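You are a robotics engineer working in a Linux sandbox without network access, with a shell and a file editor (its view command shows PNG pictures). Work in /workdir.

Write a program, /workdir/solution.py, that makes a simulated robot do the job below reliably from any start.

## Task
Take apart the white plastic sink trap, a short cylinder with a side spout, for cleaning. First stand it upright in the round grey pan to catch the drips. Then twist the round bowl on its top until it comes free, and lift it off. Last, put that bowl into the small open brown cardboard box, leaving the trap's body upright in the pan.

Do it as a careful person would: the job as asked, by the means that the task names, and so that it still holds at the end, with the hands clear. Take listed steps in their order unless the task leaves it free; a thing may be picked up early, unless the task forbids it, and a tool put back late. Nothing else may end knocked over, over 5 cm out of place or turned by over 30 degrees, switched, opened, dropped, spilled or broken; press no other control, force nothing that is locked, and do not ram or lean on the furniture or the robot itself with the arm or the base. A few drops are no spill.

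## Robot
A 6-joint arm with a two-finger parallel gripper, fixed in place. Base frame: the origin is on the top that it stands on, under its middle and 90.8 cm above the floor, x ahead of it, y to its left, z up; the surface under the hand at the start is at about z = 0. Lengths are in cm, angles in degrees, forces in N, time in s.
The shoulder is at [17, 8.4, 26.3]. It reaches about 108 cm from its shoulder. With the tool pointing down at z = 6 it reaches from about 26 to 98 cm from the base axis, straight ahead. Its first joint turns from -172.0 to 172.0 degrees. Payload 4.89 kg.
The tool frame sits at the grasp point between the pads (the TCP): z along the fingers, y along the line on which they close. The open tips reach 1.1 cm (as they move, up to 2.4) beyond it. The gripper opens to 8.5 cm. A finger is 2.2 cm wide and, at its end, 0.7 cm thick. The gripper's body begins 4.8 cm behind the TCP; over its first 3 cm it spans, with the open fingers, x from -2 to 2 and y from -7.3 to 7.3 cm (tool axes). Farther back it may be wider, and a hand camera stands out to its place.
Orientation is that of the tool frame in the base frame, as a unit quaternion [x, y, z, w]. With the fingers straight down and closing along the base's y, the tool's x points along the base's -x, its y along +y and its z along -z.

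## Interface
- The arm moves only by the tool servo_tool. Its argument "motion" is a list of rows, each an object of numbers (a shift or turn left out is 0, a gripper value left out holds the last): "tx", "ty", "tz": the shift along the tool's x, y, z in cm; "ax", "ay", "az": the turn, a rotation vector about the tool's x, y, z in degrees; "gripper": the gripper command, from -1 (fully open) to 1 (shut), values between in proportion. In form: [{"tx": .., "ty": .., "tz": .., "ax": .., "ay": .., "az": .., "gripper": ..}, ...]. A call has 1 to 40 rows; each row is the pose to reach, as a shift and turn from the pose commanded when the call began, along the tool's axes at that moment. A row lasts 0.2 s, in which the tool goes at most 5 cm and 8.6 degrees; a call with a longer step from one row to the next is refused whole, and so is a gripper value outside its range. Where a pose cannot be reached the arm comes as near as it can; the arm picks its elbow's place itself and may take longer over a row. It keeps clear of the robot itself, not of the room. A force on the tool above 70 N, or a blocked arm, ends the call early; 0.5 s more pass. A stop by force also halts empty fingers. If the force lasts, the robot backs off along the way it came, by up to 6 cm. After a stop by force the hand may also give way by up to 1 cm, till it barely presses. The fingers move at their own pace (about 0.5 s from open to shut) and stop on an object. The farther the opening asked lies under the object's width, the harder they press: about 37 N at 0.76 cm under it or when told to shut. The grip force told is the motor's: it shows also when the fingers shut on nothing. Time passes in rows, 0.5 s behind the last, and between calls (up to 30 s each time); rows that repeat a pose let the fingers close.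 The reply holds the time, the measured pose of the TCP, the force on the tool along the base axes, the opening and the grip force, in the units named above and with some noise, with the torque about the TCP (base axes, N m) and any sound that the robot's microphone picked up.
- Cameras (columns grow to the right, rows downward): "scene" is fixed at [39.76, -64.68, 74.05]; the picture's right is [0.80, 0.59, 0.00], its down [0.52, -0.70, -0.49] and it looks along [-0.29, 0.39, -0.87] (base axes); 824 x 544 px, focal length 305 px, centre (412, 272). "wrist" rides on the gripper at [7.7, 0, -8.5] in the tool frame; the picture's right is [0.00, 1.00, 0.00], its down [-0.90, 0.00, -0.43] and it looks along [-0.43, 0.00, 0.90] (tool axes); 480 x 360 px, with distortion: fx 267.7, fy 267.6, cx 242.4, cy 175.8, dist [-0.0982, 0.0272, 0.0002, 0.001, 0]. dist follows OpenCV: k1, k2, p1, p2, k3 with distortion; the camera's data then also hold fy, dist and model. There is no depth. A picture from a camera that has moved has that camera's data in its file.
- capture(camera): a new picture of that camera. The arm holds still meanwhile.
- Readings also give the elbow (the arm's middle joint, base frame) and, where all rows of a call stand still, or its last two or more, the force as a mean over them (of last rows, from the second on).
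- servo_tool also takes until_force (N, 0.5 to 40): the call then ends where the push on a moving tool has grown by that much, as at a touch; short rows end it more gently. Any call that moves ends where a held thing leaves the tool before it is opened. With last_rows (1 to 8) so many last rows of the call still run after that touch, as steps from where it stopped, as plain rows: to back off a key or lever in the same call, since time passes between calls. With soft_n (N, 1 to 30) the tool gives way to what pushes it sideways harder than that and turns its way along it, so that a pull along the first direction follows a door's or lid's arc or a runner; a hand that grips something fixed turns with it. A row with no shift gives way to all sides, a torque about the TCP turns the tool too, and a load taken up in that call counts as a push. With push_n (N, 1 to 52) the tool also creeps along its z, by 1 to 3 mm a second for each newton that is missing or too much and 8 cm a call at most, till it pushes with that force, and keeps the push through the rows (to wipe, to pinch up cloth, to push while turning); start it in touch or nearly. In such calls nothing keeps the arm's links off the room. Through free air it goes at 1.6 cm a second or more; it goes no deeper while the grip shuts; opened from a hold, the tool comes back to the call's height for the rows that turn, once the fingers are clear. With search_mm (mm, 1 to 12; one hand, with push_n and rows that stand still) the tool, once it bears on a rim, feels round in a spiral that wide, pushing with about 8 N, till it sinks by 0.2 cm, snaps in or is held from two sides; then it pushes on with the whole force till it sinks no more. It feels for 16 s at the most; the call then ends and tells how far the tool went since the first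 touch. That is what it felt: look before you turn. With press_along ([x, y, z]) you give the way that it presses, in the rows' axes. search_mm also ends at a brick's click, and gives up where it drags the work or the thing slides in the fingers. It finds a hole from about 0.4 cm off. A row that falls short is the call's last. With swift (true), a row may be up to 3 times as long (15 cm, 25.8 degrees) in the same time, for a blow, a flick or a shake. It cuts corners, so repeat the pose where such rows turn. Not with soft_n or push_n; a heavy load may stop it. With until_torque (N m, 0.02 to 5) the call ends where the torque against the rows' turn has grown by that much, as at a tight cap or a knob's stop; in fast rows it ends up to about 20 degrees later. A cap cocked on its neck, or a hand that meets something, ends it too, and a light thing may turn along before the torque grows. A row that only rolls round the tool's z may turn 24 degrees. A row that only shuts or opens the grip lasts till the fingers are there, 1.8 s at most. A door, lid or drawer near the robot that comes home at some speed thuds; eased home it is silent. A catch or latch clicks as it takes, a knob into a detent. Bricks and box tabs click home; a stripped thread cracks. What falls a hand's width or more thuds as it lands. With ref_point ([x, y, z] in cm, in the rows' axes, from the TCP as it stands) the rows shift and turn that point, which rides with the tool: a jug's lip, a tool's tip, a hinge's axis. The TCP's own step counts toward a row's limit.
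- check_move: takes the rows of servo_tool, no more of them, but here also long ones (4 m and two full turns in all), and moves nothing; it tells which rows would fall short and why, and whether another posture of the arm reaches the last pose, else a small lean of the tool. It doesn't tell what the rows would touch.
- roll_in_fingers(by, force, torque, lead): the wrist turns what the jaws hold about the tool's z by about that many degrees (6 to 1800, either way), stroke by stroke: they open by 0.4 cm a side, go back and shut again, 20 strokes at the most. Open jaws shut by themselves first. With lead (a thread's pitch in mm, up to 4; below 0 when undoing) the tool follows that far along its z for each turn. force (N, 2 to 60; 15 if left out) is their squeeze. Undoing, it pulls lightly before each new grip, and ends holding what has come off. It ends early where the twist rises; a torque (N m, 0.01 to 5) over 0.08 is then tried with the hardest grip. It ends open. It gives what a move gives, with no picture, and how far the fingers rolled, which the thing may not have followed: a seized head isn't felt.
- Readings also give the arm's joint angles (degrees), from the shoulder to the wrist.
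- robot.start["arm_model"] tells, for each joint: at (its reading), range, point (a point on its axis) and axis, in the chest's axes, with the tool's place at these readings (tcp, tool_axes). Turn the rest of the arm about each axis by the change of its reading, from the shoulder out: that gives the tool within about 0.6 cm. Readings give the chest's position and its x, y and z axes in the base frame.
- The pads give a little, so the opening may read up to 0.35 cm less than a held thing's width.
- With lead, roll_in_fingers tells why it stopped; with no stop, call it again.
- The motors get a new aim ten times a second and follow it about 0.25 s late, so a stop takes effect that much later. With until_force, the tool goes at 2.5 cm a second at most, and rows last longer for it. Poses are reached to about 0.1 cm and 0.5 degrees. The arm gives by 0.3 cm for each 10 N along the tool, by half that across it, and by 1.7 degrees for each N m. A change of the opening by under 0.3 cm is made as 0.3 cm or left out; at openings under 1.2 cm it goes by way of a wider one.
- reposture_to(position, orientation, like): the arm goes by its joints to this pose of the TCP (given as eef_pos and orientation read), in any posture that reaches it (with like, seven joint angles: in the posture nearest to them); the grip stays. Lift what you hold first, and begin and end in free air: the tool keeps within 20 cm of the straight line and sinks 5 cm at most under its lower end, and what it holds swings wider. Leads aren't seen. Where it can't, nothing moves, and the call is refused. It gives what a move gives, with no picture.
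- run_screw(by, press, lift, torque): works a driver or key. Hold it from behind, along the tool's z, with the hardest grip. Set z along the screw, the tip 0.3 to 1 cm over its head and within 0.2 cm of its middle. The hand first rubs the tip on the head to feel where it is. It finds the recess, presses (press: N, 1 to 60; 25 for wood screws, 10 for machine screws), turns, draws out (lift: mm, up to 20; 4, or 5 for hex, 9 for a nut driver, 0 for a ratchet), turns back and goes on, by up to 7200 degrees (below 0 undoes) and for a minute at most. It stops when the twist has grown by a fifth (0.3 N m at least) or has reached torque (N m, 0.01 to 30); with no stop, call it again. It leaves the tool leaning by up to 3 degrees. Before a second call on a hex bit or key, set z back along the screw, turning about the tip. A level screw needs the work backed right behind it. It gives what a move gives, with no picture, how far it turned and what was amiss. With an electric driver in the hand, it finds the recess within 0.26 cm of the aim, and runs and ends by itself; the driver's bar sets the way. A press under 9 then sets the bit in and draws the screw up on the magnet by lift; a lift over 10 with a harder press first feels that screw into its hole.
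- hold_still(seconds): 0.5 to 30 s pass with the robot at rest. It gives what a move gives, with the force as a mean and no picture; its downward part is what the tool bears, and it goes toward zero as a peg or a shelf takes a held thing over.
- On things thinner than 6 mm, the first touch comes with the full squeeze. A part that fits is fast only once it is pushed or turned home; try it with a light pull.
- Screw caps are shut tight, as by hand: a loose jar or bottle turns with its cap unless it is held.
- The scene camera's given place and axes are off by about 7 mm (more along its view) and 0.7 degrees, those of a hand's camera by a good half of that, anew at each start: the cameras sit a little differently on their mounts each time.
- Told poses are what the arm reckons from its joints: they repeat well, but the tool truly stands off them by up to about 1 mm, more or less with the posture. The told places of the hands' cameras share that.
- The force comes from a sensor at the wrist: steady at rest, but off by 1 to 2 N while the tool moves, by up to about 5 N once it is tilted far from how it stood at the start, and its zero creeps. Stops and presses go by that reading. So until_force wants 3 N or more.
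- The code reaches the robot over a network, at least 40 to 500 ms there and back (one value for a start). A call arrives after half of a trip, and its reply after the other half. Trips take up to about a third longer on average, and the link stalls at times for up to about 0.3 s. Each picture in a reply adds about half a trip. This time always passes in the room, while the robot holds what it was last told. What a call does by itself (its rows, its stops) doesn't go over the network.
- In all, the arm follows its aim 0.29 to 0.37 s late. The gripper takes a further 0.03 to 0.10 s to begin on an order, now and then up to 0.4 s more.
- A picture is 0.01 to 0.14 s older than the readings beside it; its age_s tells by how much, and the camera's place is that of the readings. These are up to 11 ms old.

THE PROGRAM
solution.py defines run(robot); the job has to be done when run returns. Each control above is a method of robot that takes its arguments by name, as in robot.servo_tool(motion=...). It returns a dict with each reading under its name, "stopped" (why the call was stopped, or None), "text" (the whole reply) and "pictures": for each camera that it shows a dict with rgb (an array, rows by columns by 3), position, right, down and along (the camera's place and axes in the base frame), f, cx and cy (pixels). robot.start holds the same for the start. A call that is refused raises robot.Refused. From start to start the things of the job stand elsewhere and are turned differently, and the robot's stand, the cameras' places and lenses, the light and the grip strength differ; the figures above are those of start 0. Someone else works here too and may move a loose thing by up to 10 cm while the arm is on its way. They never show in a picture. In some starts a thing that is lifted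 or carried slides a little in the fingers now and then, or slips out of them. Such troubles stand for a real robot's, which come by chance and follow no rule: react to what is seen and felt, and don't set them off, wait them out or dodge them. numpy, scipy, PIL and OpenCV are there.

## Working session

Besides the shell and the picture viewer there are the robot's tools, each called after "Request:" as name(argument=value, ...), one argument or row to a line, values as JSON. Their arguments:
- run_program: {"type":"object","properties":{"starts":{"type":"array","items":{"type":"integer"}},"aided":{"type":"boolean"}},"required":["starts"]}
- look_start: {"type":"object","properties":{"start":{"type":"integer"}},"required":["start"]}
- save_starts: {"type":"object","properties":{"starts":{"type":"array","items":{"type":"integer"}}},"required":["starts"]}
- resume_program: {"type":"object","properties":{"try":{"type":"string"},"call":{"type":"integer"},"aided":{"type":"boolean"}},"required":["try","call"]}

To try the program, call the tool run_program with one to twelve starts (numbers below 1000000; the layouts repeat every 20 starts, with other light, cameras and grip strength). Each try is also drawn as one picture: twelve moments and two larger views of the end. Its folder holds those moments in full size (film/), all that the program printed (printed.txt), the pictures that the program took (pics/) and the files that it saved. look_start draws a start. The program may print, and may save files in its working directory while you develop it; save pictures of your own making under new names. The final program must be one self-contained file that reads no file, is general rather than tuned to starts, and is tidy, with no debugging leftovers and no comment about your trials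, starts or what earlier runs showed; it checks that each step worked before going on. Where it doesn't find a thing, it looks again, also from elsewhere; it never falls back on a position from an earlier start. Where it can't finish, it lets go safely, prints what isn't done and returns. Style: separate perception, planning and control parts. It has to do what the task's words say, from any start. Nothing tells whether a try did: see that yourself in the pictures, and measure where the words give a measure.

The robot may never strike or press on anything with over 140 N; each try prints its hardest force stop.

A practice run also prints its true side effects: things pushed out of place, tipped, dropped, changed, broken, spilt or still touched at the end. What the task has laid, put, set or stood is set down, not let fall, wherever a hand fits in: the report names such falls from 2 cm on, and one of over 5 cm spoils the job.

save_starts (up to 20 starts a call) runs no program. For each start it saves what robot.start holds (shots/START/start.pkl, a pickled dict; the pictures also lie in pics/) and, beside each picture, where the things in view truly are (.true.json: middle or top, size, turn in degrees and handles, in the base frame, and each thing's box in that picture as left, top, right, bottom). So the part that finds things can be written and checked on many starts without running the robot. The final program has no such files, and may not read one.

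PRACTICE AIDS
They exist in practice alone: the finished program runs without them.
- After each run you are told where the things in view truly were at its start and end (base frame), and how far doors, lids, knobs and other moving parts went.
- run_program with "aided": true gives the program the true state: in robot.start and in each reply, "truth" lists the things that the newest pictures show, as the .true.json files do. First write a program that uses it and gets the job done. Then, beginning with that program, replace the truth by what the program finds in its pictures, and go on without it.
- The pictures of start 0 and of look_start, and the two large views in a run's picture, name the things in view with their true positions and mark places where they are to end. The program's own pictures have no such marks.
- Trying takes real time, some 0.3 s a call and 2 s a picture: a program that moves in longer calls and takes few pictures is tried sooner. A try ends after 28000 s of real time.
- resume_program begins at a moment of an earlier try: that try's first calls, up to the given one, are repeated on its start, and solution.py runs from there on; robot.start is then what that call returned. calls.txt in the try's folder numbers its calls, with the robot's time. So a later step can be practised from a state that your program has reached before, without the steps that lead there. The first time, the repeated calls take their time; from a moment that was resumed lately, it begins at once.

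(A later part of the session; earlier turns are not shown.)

```bash
cd /workdir; ls; wc -l src/*; cat dev/build.sh; cat src/p7_*.py
```

```text
__pycache__
dev
pics
runs
shots
solution.py
src
start0
  157 src/p1_geometry.py
   45 src/p2_things.py
  177 src/p3_perception.py
  243 src/p4_search.py
  224 src/p5_planning.py
  257 src/p6_control.py
  230 src/p7_job.py
 1333 total
#!/bin/bash
# build.sh [extra files appended]
cd /workdir && cat src/p*.py "$@" > solution.py && python -m py_compile solution.py && wc -l solution.py


# ======================================================================================
# The job
# ======================================================================================

class Job:
    """The steps of the job. Each one checks its result, and can be tried again after a mishap."""

    def __init__(self, robot):
        self.robot = robot
        self.arm = Arm(robot)
        self.layout = Layout()
        self.lookout = Lookout(robot, self.arm, self.layout)
        self.expected = {}       # poses of the white things, until a hand has been at them
        self.station = None      # where a fallen trap is raised
        self.body = None         # where the body stands, once the bowl is lifted off it
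        self.tight = True
        self.hard_strokes = 0
        self.turn_left = FREEING_TURN

    # ---- Picking up and setting down ----

    def find(self, sought):
        """Look for a white thing, first of all under the hand."""
        place = self.arm.pose.origin
        if sought is not A_BOWL:
            return self.lookout.locate(sought, place)
        if self.body is not None:
            return self.lookout.locate(A_BOWL._replace(body=self.body), place)
        if not self.is_in_pan(A_TRAP, place):
            self.stand_in_pan(A_TRAP)
        return seated_bowl(self.layout[A_TRAP].origin)

    def take(self, sought, plan):
        """Grip a white thing as the plan says for its pose, after a last look at it."""
        arm = self.arm
        pose = self.expected.pop(sought.name, None)
        for _ in range(3):
            if pose is None:
                pose = self.find(sought)
            arm.travel(plan(pose).backed(APPROACH))
            if pose.tilt < UPRIGHT:
                pose = self.lookout.last_look(sought, pose)
            if pose is not None:
                grip = plan(pose)
                if np.linalg.norm(grip.backed(APPROACH).point - arm.pose.origin) > 0.3:
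                    arm.move(grip.backed(APPROACH))
                arm.grip(grip, sought.shape, pose, 2 * (NECK_RADIUS if sought is A_BODY else BOWL_RADIUS))
                return pose
        raise Mishap(f"the {sought.name} is not where it was seen")

    def carry_to(self, vessel, plan, height_for):
        """Bring the load over its planned spot in the pan or the box, wherever that is by then."""
        arm, layout = self.arm, self.layout
        seen_twice = False
        for _ in range(4):
            arm.rise(height_for(arm.load))
            self.lookout.watch_load()
            before = layout[vessel]
            spot = plan(before)
            hover = spot.at(height_for(arm.load))
            arm.travel(hover, carry_height(arm.aim, hover, arm.load, layout[A_BOX]))
            if seen_twice or self.lookout.still_there(vessel):
                return spot
            seen_twice = apart(self.lookout.locate(vessel, before.origin).origin, before.origin) < 0.5
        raise Mishap(f"the {vessel.name} does not stay in one place")

    def obstacles(self, pose):
        """What the hand has to keep off when it grips a thing with this pose."""
        box, pan = Thing(BOX, self.layout[A_BOX]), Thing(PAN, self.layout[A_PAN])
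        return [box, pan] if apart(pose.origin, pan.pose.origin) > PAN_RADIUS else [box]

    def hold_upright(self, sought):
        """Take the trap or its body by the top. A fallen one is first laid out and raised."""
        arm = self.arm

        def plan(pose):
            return plan_trap_grip(sought, pose, self.station, self.obstacles(pose))

        for _ in range(4):
            if arm.load is None:
                self.take(sought, plan)
            if abs(slant(arm.load)) < UPRIGHT:
                return
            spot = plan_station_spot(arm.load, self.station)
            arm.travel(spot.at(spot.point[2] + 3.0), TURNING_HEIGHT)
            arm.lower(spot, force=4)
            arm.let_go()
        raise Mishap(f"the {sought.name} does not stay upright")

    def stand_in_pan(self, sought):
        arm = self.arm

        def plan(pan):
            return plan_pan_spot(arm.load, arm.source.heading, pan, self.layout[A_BOX])

        self.hold_upright(sought)
        spot = self.carry_to(A_PAN, plan, height_over_pan)
        arm.lower(spot, force=4)
        arm.let_go()
        if not self.is_in_pan(sought, spot.point):
            raise Mishap(f"the {sought.name} is not upright in the pan")

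    def take_bowl(self):
        along_box = self.layout[A_BOX].yaw
        bowl = self.take(A_BOWL, lambda pose: plan_bowl_grip(pose, along_box, self.obstacles(pose)))
        if self.body is None:
            self.body = bowl.origin
        self.arm.rise(travel_height(self.arm.load))
        return bowl

    def twist_bowl(self):
        """One stroke of the wrist. Pressing the trap down keeps its body from turning along."""
        arm = self.arm

        def plan(bowl):
            point = bowl.out((BOWL_HEIGHT - DEEP_GRIP) * UP)
            grips = [Aim(point, heading, 0.0) for heading in flat_headings(self.layout[A_TRAP])]
            return roomiest(grips, swing(point) - ROLL_RANGE, [])

        self.take(A_BOWL, plan)
        try:
            if self.tight:
                push = hard_push(arm.reading["finger_force"], self.hard_strokes)
                self.hard_strokes += 1
                self.tight = not arm.loosen(push)
            if not self.tight:
                turned = arm.unscrew(self.turn_left)
                self.tight = turned is None
                self.turn_left -= turned or 0.0
        finally:
            arm.stop_pressing()
            self.expected[A_BOWL.name] = seated_bowl(arm.pose.origin)
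            arm.let_go()

    # ---- Checks ----

    def is_in_pan(self, sought, place):
        pose = self.expected[sought.name] = self.lookout.locate(sought, place)
        return stands_in(self.lookout.locate_beside(A_PAN, sought), pose)

    def is_in_box(self):
        pose = self.expected[A_BOWL.name] = self.find(A_BOWL)
        return lies_in(self.layout[A_BOX], pose)

    # ---- Steps ----

    def survey(self):
        view = View(self.robot.start["pictures"]["scene"], np.zeros(6))
        poses = [self.lookout.locate(sought, *likely_places(sought, view, EVERYWHERE))
                 for sought in (A_BOX, A_PAN, A_TRAP)]
        self.lookout.region = region_around([pose.origin for pose in poses], 20.0)
        self.expected[A_TRAP.name] = self.layout[A_TRAP]
        self.station = plan_station(self.layout[A_TRAP], self.layout[A_PAN])

    def stand_trap(self):
        self.stand_in_pan(A_TRAP)
        self.expected[A_BOWL.name] = seated_bowl(self.layout[A_TRAP].origin)

    def free_bowl(self):
        if self.arm.load is not None:
            self.arm.put_back()
        while self.turn_left > 1.0:
            if self.tight and self.hard_strokes >= HARD_STROKES:
                raise Stuck("the bowl does not come loose")
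            self.twist_bowl()
        bowl = self.take_bowl()
        was_seated = bowl.tilt < UPRIGHT and bowl.origin[2] > BOWL_SEAT - 1.0
        if was_seated and not self.lookout.sees_body(bowl.origin):
            self.body, self.turn_left = None, 300.0
            raise Mishap("the body came up with the bowl")

    def box_bowl(self):
        arm = self.arm
        if arm.load is None:
            if self.is_in_box():
                return
            self.take_bowl()
        spot = self.carry_to(A_BOX, lambda box: plan_box_spot(arm.load, box), travel_height)
        arm.lower(spot, force=3)
        left = arm.pose.carrying(arm.load.pose)
        arm.let_go(room=0.7)
        arm.rise(22.0)
        if self.lookout.last_look(A_BOWL, left) is None and not self.is_in_box():
            raise Mishap("the bowl is not in the box")

    def leave_body(self):
        if self.arm.load is not None or not self.is_in_pan(A_BODY, self.body):
            self.stand_in_pan(A_BODY)

    # ---- When something goes wrong ----

    def persist(self, step):
        """Run a step until it works. A load that twice cannot be set down is put back first."""
        for attempt in range(TRIES):
            try:
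                if attempt and self.arm.load is None:
                    self.arm.let_go()
                elif attempt and attempt % 2 == 0:
                    self.arm.put_back()
                return step()
            except (Mishap, self.robot.Refused) as mishap:
                print(f"Mishap: {mishap}.")
        raise Stuck("too many mishaps")

    def give_up(self):
        """Set down whatever is held, and take the hand out of the way."""
        for action in ([self.arm.put_back] if self.arm.load is not None else []) + [self.arm.let_go]:
            try:
                action()
            except (Mishap, self.robot.Refused) as mishap:
                print(f"Mishap while letting go: {mishap}.")


def run(robot):
    job = Job(robot)
    steps = [("find the trap, the pan and the box", job.survey),
             ("stand the trap in the pan", job.stand_trap),
             ("twist the bowl free and lift it off", job.free_bowl),
             ("put the bowl in the box", job.box_bowl),
             ("make sure that the body is upright in the pan", job.leave_body)]
    for i, (_, step) in enumerate(steps):
        try:
            job.persist(step)
        except Stuck as reason:
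            job.give_up()
            print(f"Stopped: {reason}. Not done: {'; '.join(name for name, _ in steps[i:])}.")
            return
    print("Done: the bowl is in the box, and the body stands upright in the pan.")
```

```bash
cd /workdir; cat src/p6_*.py
```

```text
# ======================================================================================
# Control
# ======================================================================================

ROW_SHIFT, ROW_TURN = 4.0, 7.5   # the longest step of a row
ARM_STIFFNESS = 19.0             # N a centimetre along the tool
LIGHT_PUSH = 14.0                # keeps the body still under a loosened bowl
LOOSE_TORQUE = 0.2               # a loosened bowl turns with less than this
WEDGED_OPENING = 7.2             # wider jaws have lost their hold on the bowl's flats
FREEING_TURN = 500.0             # from loosened to well off the thread
HARD_STROKES = 4                 # after so many, a bowl that is still tight is left alone
TRIES = 6


class Mishap(Exception):
    """A step went wrong in a way that a new look and another try may mend."""


class Stuck(Exception):
    """The job cannot be carried on."""


class Arm:
    """Moves the tool, and keeps track of what it holds."""

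    def __init__(self, robot):
        self.robot = robot
        self.reading = robot.start
        self.load = None
        self.source = None       # the aim at which the load was taken
        self.load_width = 0.0

    @property
    def pose(self):
        return Pose(np.array(self.reading["eef_pos"], float),
                    Rotation.from_quat(self.reading["orientation"]).as_matrix())

    @property
    def aim(self):
        """The present aim, with the heading counted as the wrist is wound."""
        heading, lean, _ = Rotation.from_matrix(self.pose.axes @ FINGERS_DOWN).as_euler("ZYX", degrees=True)
        joints = self.reading["joint angles"]
        winding = joints[0] - joints[-1]
        return Aim(self.pose.origin, winding + wrap(heading - winding), -lean)

    @property
    def opening(self):
        return self.reading["grip_width"]

    def send(self, rows, **options):
        """Run the rows. Tells whether the call was stopped."""
        self.reading = self.robot.servo_tool(motion=rows, **options)
        if self.load is not None and self.opening < self.load_width - 1.5:
            self.load = None
            raise Mishap("the load slipped out of the fingers")
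        return bool(self.reading["stopped"])

    def glide(self, aim, step=ROW_SHIFT, **options):
        """Go straight to the aim. Tells whether the arm was stopped on the way."""
        for _ in range(8):
            start, here = self.aim, self.pose
            turn = np.hypot(aim.heading - start.heading, aim.lean - start.lean)
            count = int(np.ceil(max(np.linalg.norm(aim.point - start.point) / step, turn / ROW_TURN, 1)))
            rows = []
            for k in range(min(count, 40 if turn < 150.0 else 20)):
                goal = here.relative(start.blended(aim, (k + 1) / count).pose)
                numbers = np.r_[goal.origin, Rotation.from_matrix(goal.axes).as_rotvec(degrees=True)]
                rows.append(dict(zip(("tx", "ty", "tz", "ax", "ay", "az"), numbers.tolist())))
            if self.send(rows, **options):
                return True
            if len(rows) == count:
                break
        return False

    def move(self, aim, step=ROW_SHIFT, within=0.15):
        """Go straight to the aim through free air, and make sure of getting there."""
        for _ in range(3):
            if self.glide(aim, step):
                raise Mishap("the arm was stopped on its way")
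            if np.linalg.norm(self.pose.origin - aim.point) < within:
                return
        if np.linalg.norm(self.pose.origin - aim.point) > max(within, 0.5):
            raise Mishap("a place is out of the arm's reach")

    def rise(self, height):
        if self.pose.origin[2] < height - 0.3:
            self.move(self.aim.at(height), step=2.5 if self.load is None else 1.2, within=0.5)

    def travel(self, aim, height=None, within=0.15):
        """Go to the aim, crossing at a height that clears the things on the table."""
        height = height or travel_height(self.load)
        self.rise(height)
        for stop in detour(self.aim, aim.at(max(aim.point[2], height))):
            self.move(stop, within=2.0)
        if aim.point[2] < height - 0.5:
            self.move(aim.at(height), within=0.5)
        self.move(aim, within=within)

    def travel_near(self, aim):
        """Go as near to the aim as the arm can get."""
        self.travel(aim, within=np.inf)

    def set_opening(self, width):
        self.send([{"gripper": float(np.clip(1.0 - 2.0 * width / FULL_OPENING, -1.0, 1.0))}])

    def grip(self, aim, shape, pose, width):
        """Feel the way in from where the hand hovers, and shut it on a thing of that width."""
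        if self.glide(aim, step=1.5, until_force=6):
            raise Mishap("the fingers met something on their way in")
        self.set_opening(0.0)
        if abs(self.opening - width) > 0.6:
            raise Mishap("the fingers did not close on the thing")
        self.load, self.load_width = Thing(shape, self.pose.relative(pose)), self.opening
        self.source = self.aim

    def lower(self, aim, force):
        """Go down until the load bears on something: at the aim's height, or higher if it has slid."""
        touched = self.glide(aim.at(aim.point[2] - 1.0), step=0.5, until_force=force)
        if not touched or self.pose.origin[2] > aim.point[2] + LONGEST_SLIDE:
            raise Mishap("the load did not come to rest where it should")

    def let_go(self, room=FULL_OPENING):
        """Open the jaws by that much, draw the hand back along its fingers and open it wide."""
        self.load = None
        self.set_opening(self.opening + room)
        if self.pose.origin[2] < travel_height(None):
            self.move(self.aim.backed(APPROACH), step=2.0, within=1.0)
        if self.opening < FULL_OPENING - 0.3:
            self.rise(travel_height(None))
            self.set_opening(FULL_OPENING)

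    def put_back(self):
        self.travel(self.source.at(travel_height(self.load)))
        self.lower(self.source, 4)
        self.let_go()

    def roll_left(self):
        """How far the wrist can still turn anticlockwise."""
        return swing(self.pose.origin) + ROLL_RANGE - self.aim.heading

    def twist(self, angle, rows, push):
        """Turn anticlockwise while pressing down. Gives the torque that holds against it."""
        if self.send([{"az": -angle * (k + 1) / rows} for k in range(rows)], push_n=push):
            raise Mishap("the twist was stopped")
        return -self.reading["ft_torque"][2]

    def loosen(self, push):
        """Twist in small steps under a hard push. Tells whether the thread has surely given.

        The first steps turn the whole trap, until its spout meets the pan's wall. If the twist
        stays hard after that, the pan is about to turn along, and the push is raised.
        """
        self.twist(0.0, 8, push)
        easy_steps = 0
        for step in range(10):
            torque = self.twist(12.0, 3, push)
            easy_steps = easy_steps + 1 if torque < LOOSE_TORQUE else 0
            if easy_steps == 2 or self.opening > WEDGED_OPENING:
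                break
            if step >= 3 and torque > 1.5 * LOOSE_TORQUE:
                push = min(push + 6.0, HARDEST_PUSH)
        return easy_steps == 2

    def unscrew(self, angle):
        """Turn a loosened bowl by up to that angle. Gives the angle, or None if it is still tight."""
        angle = min(angle, self.roll_left())
        steps = int(np.ceil(angle / 85.0))
        self.twist(0.0, 3, LIGHT_PUSH)
        for _ in range(steps):
            if self.twist(angle / steps, 6, LIGHT_PUSH) > LOOSE_TORQUE:
                return None
        return angle

    def stop_pressing(self):
        if self.reading["force"][2] > 3.0:
            self.send([{"tz": -self.reading["force"][2] / ARM_STIFFNESS}])


class Lookout:
    """Takes the pictures in which things are found, and moves the hand's camera for them."""

    def __init__(self, robot, arm, layout):
        self.robot, self.arm, self.layout = robot, arm, layout
        self.region = EVERYWHERE

    def wrist_view(self, mask_load=True):
        picture = self.robot.capture(camera="wrist")["pictures"]["wrist"]
        cover = hand_cover(self.arm.pose, self.arm.opening, self.arm.load if mask_load else None)
        return View(picture, self.layout.mount, cover)

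    def scene_view(self):
        return View(self.robot.capture(camera="scene")["pictures"]["scene"], np.zeros(6))

    def inspect(self, sought, place):
        """Look at a place from three sides. Tells whether the thing is there."""
        views, found = [], []
        target = at_height(place, sought.heart)
        wound_by = self.arm.aim.heading - swing(target)
        for turn in (80.0, 0.0, -80.0) if wound_by > 0 else (-80.0, 0.0, 80.0):
            self.arm.travel_near(viewpoint(target, turn, self.arm.load))
            views.append(self.wrist_view())
            found.append(search(sought, views[-1], at_height(target, 0.0), 14.0))
            best = max(sum(found, []), key=lambda match: match.score, default=None)
            if best is None and len(views) == 2:
                return False
            if best is not None and best.score > sought.trust:
                target = sought.heart_at(best.pose)
        return self.layout.enter(sought, views, seeds_from(sought, views, found))

    def leads(self, sought, places):
        """Places worth a close look: the given ones, then what wider and wider looks turn up."""
        yield from places
        yield from likely_places(sought, self.scene_view(), self.region)
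        for aim in overviews(self.region):
            self.arm.travel_near(aim)
            yield from likely_places(sought, self.wrist_view(), self.region)
            yield from likely_places(sought, self.scene_view(), self.region)

    def locate(self, sought, *places):
        tried = []
        for place in self.leads(sought, places):
            if sum(apart(place, other) < 6.0 for other in tried) < 2:
                if self.inspect(sought, place):
                    return self.layout[sought]
                tried.append(place)
        raise Stuck(f"the {sought.name} is nowhere to be seen")

    def locate_beside(self, sought, neighbour):
        """Find a thing anew, if possible in the pictures just taken of its neighbour."""
        views = self.layout.sightings[neighbour.name].views
        if self.layout.enter(sought, views, [Seed(self.layout[sought])]):
            return self.layout[sought]
        return self.locate(sought, self.layout[sought].origin)

    def last_look(self, sought, pose):
        """Where the thing is, if that is still near the pose."""
        match = find_again(sought, pose, self.wrist_view())
        return match.pose if match.score > sought.trust + 0.05 else None

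    def still_there(self, sought):
        seen = self.last_look(sought, self.layout[sought])
        return seen is not None and apart(seen.origin, self.layout[sought].origin) < 0.5

    def watch_load(self):
        """Take note of how far the load has slid down between the fingers."""
        arm = self.arm
        held = arm.pose.carrying(arm.load.pose)
        slide = find_slide(arm.load.shape, held, self.wrist_view(mask_load=False))
        arm.load = arm.load._replace(pose=arm.pose.relative(Pose(held.origin - slide * UP, held.axes)))

    def sees_body(self, place):
        """Whether one picture from here shows the trap's body standing at that place in the pan."""
        matches = search(A_BODY, self.wrist_view(), at_height(place, PAN_FLOOR), 3.0)
        return any(score > A_BODY.trust and pose.tilt < UPRIGHT and apart(pose.origin, place) < 3.0
                   for score, pose in matches)
```

```bash
cd /workdir; cat src/p1_*.py src/p2_*.py src/p3_*.py
```

```text
"""Take a sink trap apart: stand it in the pan, unscrew its bowl, put the bowl in the box.

Lengths are in cm, angles in degrees, forces in N and torques in N m, all in the base frame
unless a name says otherwise.
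"""
from collections import namedtuple

import cv2
import numpy as np
from scipy.optimize import least_squares
from scipy.spatial import ConvexHull
from scipy.spatial.transform import Rotation

# ======================================================================================
# Geometry
# ======================================================================================

UP = np.array([0.0, 0.0, 1.0])


def wrap(angle):
    return (angle + 180.0) % 360.0 - 180.0


def toward(heading):
    """The level unit vector of a heading."""
    return np.array([np.cos(np.radians(heading)), np.sin(np.radians(heading)), 0.0])


def heading_of(vector):
    return np.degrees(np.arctan2(vector[1], vector[0]))


def at_height(point, z):
    return np.array([point[0], point[1], z])


def apart(a, b):
    """The level distance between two points."""
    return np.hypot(a[0] - b[0], a[1] - b[1])


def yawed(angle):
    return Rotation.from_euler("z", angle, degrees=True).as_matrix()


class Pose(namedtuple("Pose", "origin axes")):
    """A frame: its origin, and its axes as the columns of a matrix."""

    def out(self, points):
        return np.asarray(points, float) @ self.axes.T + self.origin

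    def into(self, points):
        return (np.asarray(points, float) - self.origin) @ self.axes

    def carrying(self, inner):
        """The pose of a frame that is given in this one."""
        return Pose(self.out(inner.origin), self.axes @ inner.axes)

    def relative(self, outer):
        """Another frame as this one sees it."""
        return Pose(self.into(outer.origin), self.axes.T @ outer.axes)

    def nudged(self, step):
        """Shifted by step[:3] and turned about its origin by the rotation vector step[3:]."""
        return Pose(self.origin + step[:3], cv2.Rodrigues(np.radians(step[3:]))[0] @ self.axes)

    @property
    def yaw(self):
        return heading_of(self.axes[:, 0])

    @property
    def tilt(self):
        return np.degrees(np.arccos(np.clip(self.axes[2, 2], -1.0, 1.0)))

    @property
    def bearing(self):
        """The heading toward which the frame is tilted."""
        return heading_of(self.axes[:, 2])


def ring(radius, z, sides=24):
    angles = np.linspace(0.0, 2 * np.pi, sides, endpoint=False)
    return np.c_[radius * np.cos(angles), radius * np.sin(angles), np.full(sides, z)]


def drum(radius, bottom, top):
    return np.r_[ring(radius, bottom), ring(radius, top)]


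def block(xs, ys, zs):
    return np.array([[x, y, z] for x in xs for y in ys for z in zs], float)


def sheet(corners, thickness):
    return np.r_[np.array(corners, float), np.add(corners, thickness)]


class Shape:
    """A rigid thing as a union of convex parts, which can tell the edges that an eye sees."""

    def __init__(self, parts, outline_only, spacing=0.9):
        self.parts = parts
        self.outline_only = outline_only
        self.corners = np.vstack(parts)
        self.planes, samples = [], []
        for part in parts:
            hull = ConvexHull(part)
            self.planes.append(np.unique(hull.equations.round(6), axis=0))
            for face, neighbours in enumerate(hull.neighbors):
                for k, other in enumerate(neighbours):
                    left, right = hull.equations[face, :3], hull.equations[other, :3]
                    if other < face or left @ right > 0.9999:
                        continue
                    a, b = part[np.delete(hull.simplices[face], k)]
                    length = np.linalg.norm(b - a)
                    count = int(np.ceil(length / spacing))
                    samples += [np.r_[a + (b - a) * (i + 0.5) / count, (b - a) / length, left, right]
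                                for i in range(count) if length > 0.4]
        self.points, self.tangents, self.left, self.right = np.split(np.array(samples), 4, axis=1)
        self.sharp = np.sum(self.left * self.right, axis=1) < 0.6

    def gap(self, points):
        """About how far the nearest of these points stays outside the shape."""
        return min(np.max(points @ planes[:, :3].T + planes[:, 3], axis=1).min() for planes in self.planes)

    def blocks(self, eye, points, farthest):
        """Which rays from the eye to the points meet a part within that share of their length."""
        hit = np.zeros(len(points), bool)
        for planes in self.planes:
            height = planes[:, :3] @ eye + planes[:, 3]
            slope = (points - eye) @ planes[:, :3].T + 1e-12
            crossing = -height / slope
            enter = np.where(slope < 0, crossing, 0.0).max(1)
            leave = np.where(slope > 0, crossing, np.inf).min(1)
            hit |= (enter < leave) & (enter < farthest)
        return hit

    def edges(self, eye):
        """Points and tangents of the edges seen from the eye, all in the shape's own frame.

        On the outline, the tangents run clockwise as the eye sees them.
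        """
        sight = eye - self.points
        left, right = np.sum(self.left * sight, 1) > 0, np.sum(self.right * sight, 1) > 0
        keep = left != right
        if not self.outline_only:
            keep |= left & right & self.sharp
        points, tangents = self.points[keep], self.tangents[keep]
        outward = np.cross(sight[keep], tangents)
        sense = np.sign(np.sum(outward * (self.left + self.right)[keep], 1))[:, None]
        if self.outline_only:
            outward *= sense / np.linalg.norm(outward, axis=1, keepdims=True)
            hidden = self.blocks(eye, points + 0.12 * outward, np.inf)
        else:
            hidden = self.blocks(eye, points + 0.03 * (self.left + self.right)[keep], 1.0)
        return points[~hidden], (tangents * sense)[~hidden]


# ======================================================================================
# The things of the job
# ======================================================================================

BOWL_RADIUS, BOWL_HEIGHT = 3.41, 4.5
TRAP_HEIGHT, NECK_HEIGHT, NECK_RADIUS = 10.0, 7.0, 2.8
BOWL_SEAT = 5.7                  # height of the bowl's lower edge on the body, half unscrewed
BOWL_FLATS = 14                  # on the shut trap, one of them faces at right angles to the spout
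PAN_RADIUS, PAN_HEIGHT, PAN_FLOOR = 7.9, 5.1, 0.4
BOX_HALF_WIDTH, BOX_HALF_LENGTH, BOX_RIM, BOX_TOP = 4.65, 7.35, 8.7, 13.3
FULL_OPENING = 8.5
SLIDE_ALLOWANCE = 1.5            # room for a held thing to slide down between the fingers unseen
LONGEST_SLIDE = 4.4              # any farther, and it is out of them

Thing = namedtuple("Thing", "shape pose")    # the hand's load has its pose in the tool's frame


def body_parts():
    """Flange, barrel and spout. The origin is under the axis, and the spout points along x."""
    spout = drum(1.77, 0.0, 7.4)[:, ::-1] + 3.27 * UP
    return [drum(3.5, 0.0, 0.8), drum(NECK_RADIUS, 0.0, NECK_HEIGHT), spout]


def box_parts():
    """Walls, floor, a long flap that leans in over the +x wall and a torn one on the +y end."""
    x, y, rim, card = BOX_HALF_WIDTH, BOX_HALF_LENGTH, BOX_RIM, 0.25
    parts = [block((-x, x), (-y, y), (0.0, 0.4))]
    for side in (-1, 1):
        parts.append(block((side * x, side * (x - card)), (-y, y), (0.0, rim)))
        parts.append(block((-x, x), (side * y, side * (y - card)), (0.0, rim)))
    parts.append(sheet([(x, -6.9, rim), (x, 6.9, rim), (3.68, 6.9, 12.6), (3.68, -6.9, 12.6)],
                       (-card, 0.0, -0.06)))
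    for piece in ([(-4.5, rim), (0.1, rim), (0.1, 13.0), (-4.5, 13.0)],
                  [(0.1, rim), (4.5, rim), (4.5, 10.6), (0.1, 11.4)]):
        parts.append(sheet([(u, y + 0.35 * (z - rim), z) for u, z in piece], (0.0, -card, 0.08)))
    return parts


BODY = Shape(body_parts(), outline_only=True)
TRAP = Shape(body_parts() + [drum(BOWL_RADIUS, TRAP_HEIGHT - BOWL_HEIGHT, TRAP_HEIGHT)], outline_only=True)
BOWL = Shape([drum(BOWL_RADIUS, 0.0, BOWL_HEIGHT)], outline_only=True)
PAN = Shape([np.r_[ring(6.6, 0.0), ring(PAN_RADIUS, PAN_HEIGHT)]], outline_only=False)
BOX = Shape(box_parts(), outline_only=False)


# ======================================================================================
# Perception
# ======================================================================================

SLIDING = (0, 1)                 # which numbers of Pose.nudged a fit may change
SHIFTING = (0, 1, 2)
ON_TABLE = (0, 1, 5)
FREE = (0, 1, 2, 3, 4, 5)
MOUNT_ERROR = np.array([0.3, 0.3, 0.4, 0.4, 0.4, 0.4])
EDGE_CONTRAST = 1.6              # Lab units a pixel at which an edge counts half
LEAST_SEEN = 0.45                # the share of its edges that a thing must show for a full score
WARMTH = np.array([0.0, 1.0, 0.5])   # the direction from grey to brown in Lab

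Match = namedtuple("Match", "score pose")
Sighting = namedtuple("Sighting", "shape pose freedoms views")


def sample(image, pixels):
    flat = pixels.reshape(-1, 1, 2).astype(np.float32)
    rows = [cv2.remap(image, flat[i:i + 30000], None, cv2.INTER_LINEAR)
            for i in range(0, len(flat), 30000)]
    return np.vstack(rows).reshape(pixels.shape[:-1] + image.shape[2:])


def saturate(contrast):
    contrast = np.maximum(contrast, 0.0) ** 2
    return contrast / (contrast + EDGE_CONTRAST ** 2)


def ramp(value, low, high):
    return np.clip((value - low) / (high - low), 0.0, 1.0)


class View:
    """One picture with its camera. The mount is a correction shared by that camera's views."""

    def __init__(self, picture, mount, cover=()):
        self.told = Pose(np.array(picture["position"], float),
                         np.array([picture[k] for k in ("right", "down", "along")], float).T)
        self.mount = mount
        self.focal = np.array([picture["f"], picture.get("fy", picture["f"])])
        self.centre = np.array([picture["cx"], picture["cy"]])
        self.distortion = np.array(picture.get("dist", np.zeros(5)), float)
        rgb = np.asarray(picture["rgb"], np.float32) / 255.0
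        self.lab = cv2.GaussianBlur(cv2.cvtColor(rgb, cv2.COLOR_RGB2Lab), (0, 0), 0.9)
        gain = np.float32([1.0, 1.5, 1.5]) / 8
        self.gx = cv2.Sobel(self.lab, cv2.CV_32F, 1, 0) * gain
        self.gy = cv2.Sobel(self.lab, cv2.CV_32F, 0, 1) * gain
        self.open = np.zeros(rgb.shape[:2], np.float32)
        self.open[3:-3, 3:-3] = 1.0
        for corners in cover:
            outline = cv2.convexHull(self.project(corners).astype(np.int32))
            cv2.fillConvexPoly(self.open, outline, 0.0)
        colours = self.lab[self.open > 0][::7]
        coolest = np.argsort(colours @ WARMTH)[:2 * len(colours) // 5]
        self.bench = np.median(colours[coolest], axis=0)
        self.maps = {}

    def camera(self, change=0.0):
        shift, turn = np.split(self.mount + change, 2)
        return Pose(self.told.out(shift), self.told.axes @ cv2.Rodrigues(np.radians(turn))[0])

    def project(self, points, change=0.0):
        local = self.camera(change).into(points)
        depth = np.maximum(local[..., 2], 1.0)
        x, y = np.clip(local[..., 0] / depth, -3, 3), np.clip(local[..., 1] / depth, -3, 3)
        k1, k2, p1, p2, k3 = self.distortion
        r2 = x * x + y * y
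        radial = 1 + r2 * (k1 + r2 * (k2 + r2 * k3))
        bent = np.stack([x * radial + 2 * p1 * x * y + p2 * (r2 + 2 * x * x),
                         y * radial + 2 * p2 * x * y + p1 * (r2 + 2 * y * y)], -1)
        return bent * self.focal + self.centre

    def scale_at(self, point):
        """Pixels to a centimetre."""
        return self.focal[0] / max(self.camera().into(point)[2], 1.0)

    def contrast(self, gx, gy, normals, bright):
        """How clear an edge with these normals is; a bright thing has to darken along them."""
        nx, ny = normals[..., 0:1], normals[..., 1:2]
        through, along = gx * nx + gy * ny, gy * nx - gx * ny
        if bright:
            return -through[..., 0] - np.abs(along[..., 0])
        return np.linalg.norm(through, axis=-1) - 1.5 * np.linalg.norm(along, axis=-1)

    def edge_maps(self, bright, slack):
        """For 16 directions of the normal, how clear an edge lies within slack pixels."""
        if (bright, slack) not in self.maps:
            disc = cv2.getStructuringElement(cv2.MORPH_ELLIPSE, (2 * slack + 1, 2 * slack + 1))
            normals = np.float32(ring(1.0, 0.0, 16)[:16 if bright else 8, :2])
            maps = [cv2.dilate(saturate(self.contrast(self.gx, self.gy, normal, bright)), disc)
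                    for normal in normals]
            self.maps[bright, slack] = np.float16(maps if bright else 2 * maps)
        return self.maps[bright, slack]

    def trace(self, shape, pose):
        """The shape's seen edge points, their pixels and normals, and their shares of the length."""
        points, tangents = shape.edges(pose.into(self.camera().origin))
        pixels = self.project(pose.out(points))
        run = self.project(pose.out(points + 0.1 * tangents)) - pixels
        length = np.linalg.norm(run, axis=1) + 1e-9
        return points, pixels, np.c_[run[:, 1], -run[:, 0]] / length[:, None], length / length.sum()

    def probe(self, shape, pose, reach):
        """Look across each edge of the shape for the picture's edge, up to reach pixels away."""
        points, pixels, normals, shares = self.trace(shape, pose)
        offsets = np.arange(-reach - 1, reach + 2)
        spots = pixels[:, None] + offsets[:, None] * normals[:, None]
        profile = self.contrast(sample(self.gx, spots), sample(self.gy, spots), normals[:, None],
                                shape.outline_only)
        before, middle, after = profile[:, :-2], profile[:, 1:-1], profile[:, 2:]
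        peaks = np.where((middle >= before) & (middle >= after), np.maximum(middle, 0.0), 0.0)
        best = np.argmax(np.sqrt(peaks) * np.exp(-(offsets[1:-1] / reach) ** 2), axis=1)
        before, middle, after, peak = (a[np.arange(len(best)), best]
                                       for a in (before, middle, after, peaks))
        finer = np.clip(0.5 * (after - before) / (2 * middle - before - after + 1e-6), -0.5, 0.5)
        in_sight = sample(self.open, spots).min(1) > 0.99
        return points, pixels, normals, shares * in_sight, offsets[1:-1][best] + finer, saturate(peak)


def fit(sightings, reaches=(8, 6, 4, 3, 2, 2), mount=None):
    """Move the sightings' poses until their shapes' edges lie on those of the pictures.

    With a mount, that is corrected too, in place.
    """
    poses = [sighting.pose for sighting in sightings]
    starts = np.cumsum([0] + [len(sighting.freedoms) for sighting in sightings])
    size = starts[-1] + (0 if mount is None else 6)
    steps = 0.01 * np.eye(6)
    for reach in reaches:
        normal, right = np.eye(size) * 0.05, np.zeros(size)
        for i, (shape, _, freedoms, views) in enumerate(sightings):
            for view in views:
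                points, pixels, normals, shares, misses, clarity = view.probe(shape, poses[i], reach)
                moved = [view.project(poses[i].nudged(steps[k]).out(points)) for k in freedoms]
                columns = list(range(starts[i], starts[i + 1]))
                if mount is not None:
                    moved += [view.project(poses[i].out(points), step) for step in steps]
                    columns += range(size - 6, size)
                slopes = np.sum((np.array(moved) - pixels) * normals, axis=2) / 0.01
                weights = 60 * shares * clarity / (1 + (2.5 * misses / reach) ** 2)
                normal[np.ix_(columns, columns)] += (slopes * weights) @ slopes.T
                right[columns] += slopes @ (weights * misses)
        if mount is not None:
            normal[-6:, -6:] += np.diag(MOUNT_ERROR ** -2.0)
            right[-6:] -= mount / MOUNT_ERROR ** 2
        change = np.linalg.solve(normal, right)
        for i, sighting in enumerate(sightings):
            step = np.zeros(6)
            step[list(sighting.freedoms)] = change[starts[i]:starts[i + 1]]
            poses[i] = poses[i].nudged(step)
        if mount is not None:
            mount += change[-6:]
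    return poses


def edge_score(shape, pose, view):
    """The share of the shape's edges in sight that the picture confirms."""
    _, _, _, shares, misses, clarity = view.probe(shape, pose, 2)
    return np.sum(shares * clarity * np.exp(-(misses / 2.0) ** 2)) / max(shares.sum(), LEAST_SEEN)


def hand_cover(tool, opening, load):
    """Convex solids that hide the scene from the hand's camera: the fingers and what they hold."""
    half, tip = opening / 2, 1.5 + 1.3 * np.sqrt(max(0.0, 1 - opening / FULL_OPENING))
    solids = []
    for side in (-1, 1):
        knuckle = block((-1.6, 1.6), (side * (half - 0.3), side * (half + 1.6)), [-2.3])
        solids.append(np.r_[knuckle, block((-1.4, 1.4), (side * (half - 0.3), side * (half + 1.0)), [tip])])
        solids.append(np.r_[knuckle, block((-2.2, 2.2), (0.0, side * 8.0), [-5.2])])
    if load is not None:
        for part in load.shape.parts:
            points = load.pose.out(part + 0.08 * (part - part.mean(0)))
            solids.append(np.r_[points, points + SLIDE_ALLOWANCE * UP])
    return [tool.out(solid) for solid in solids]
```

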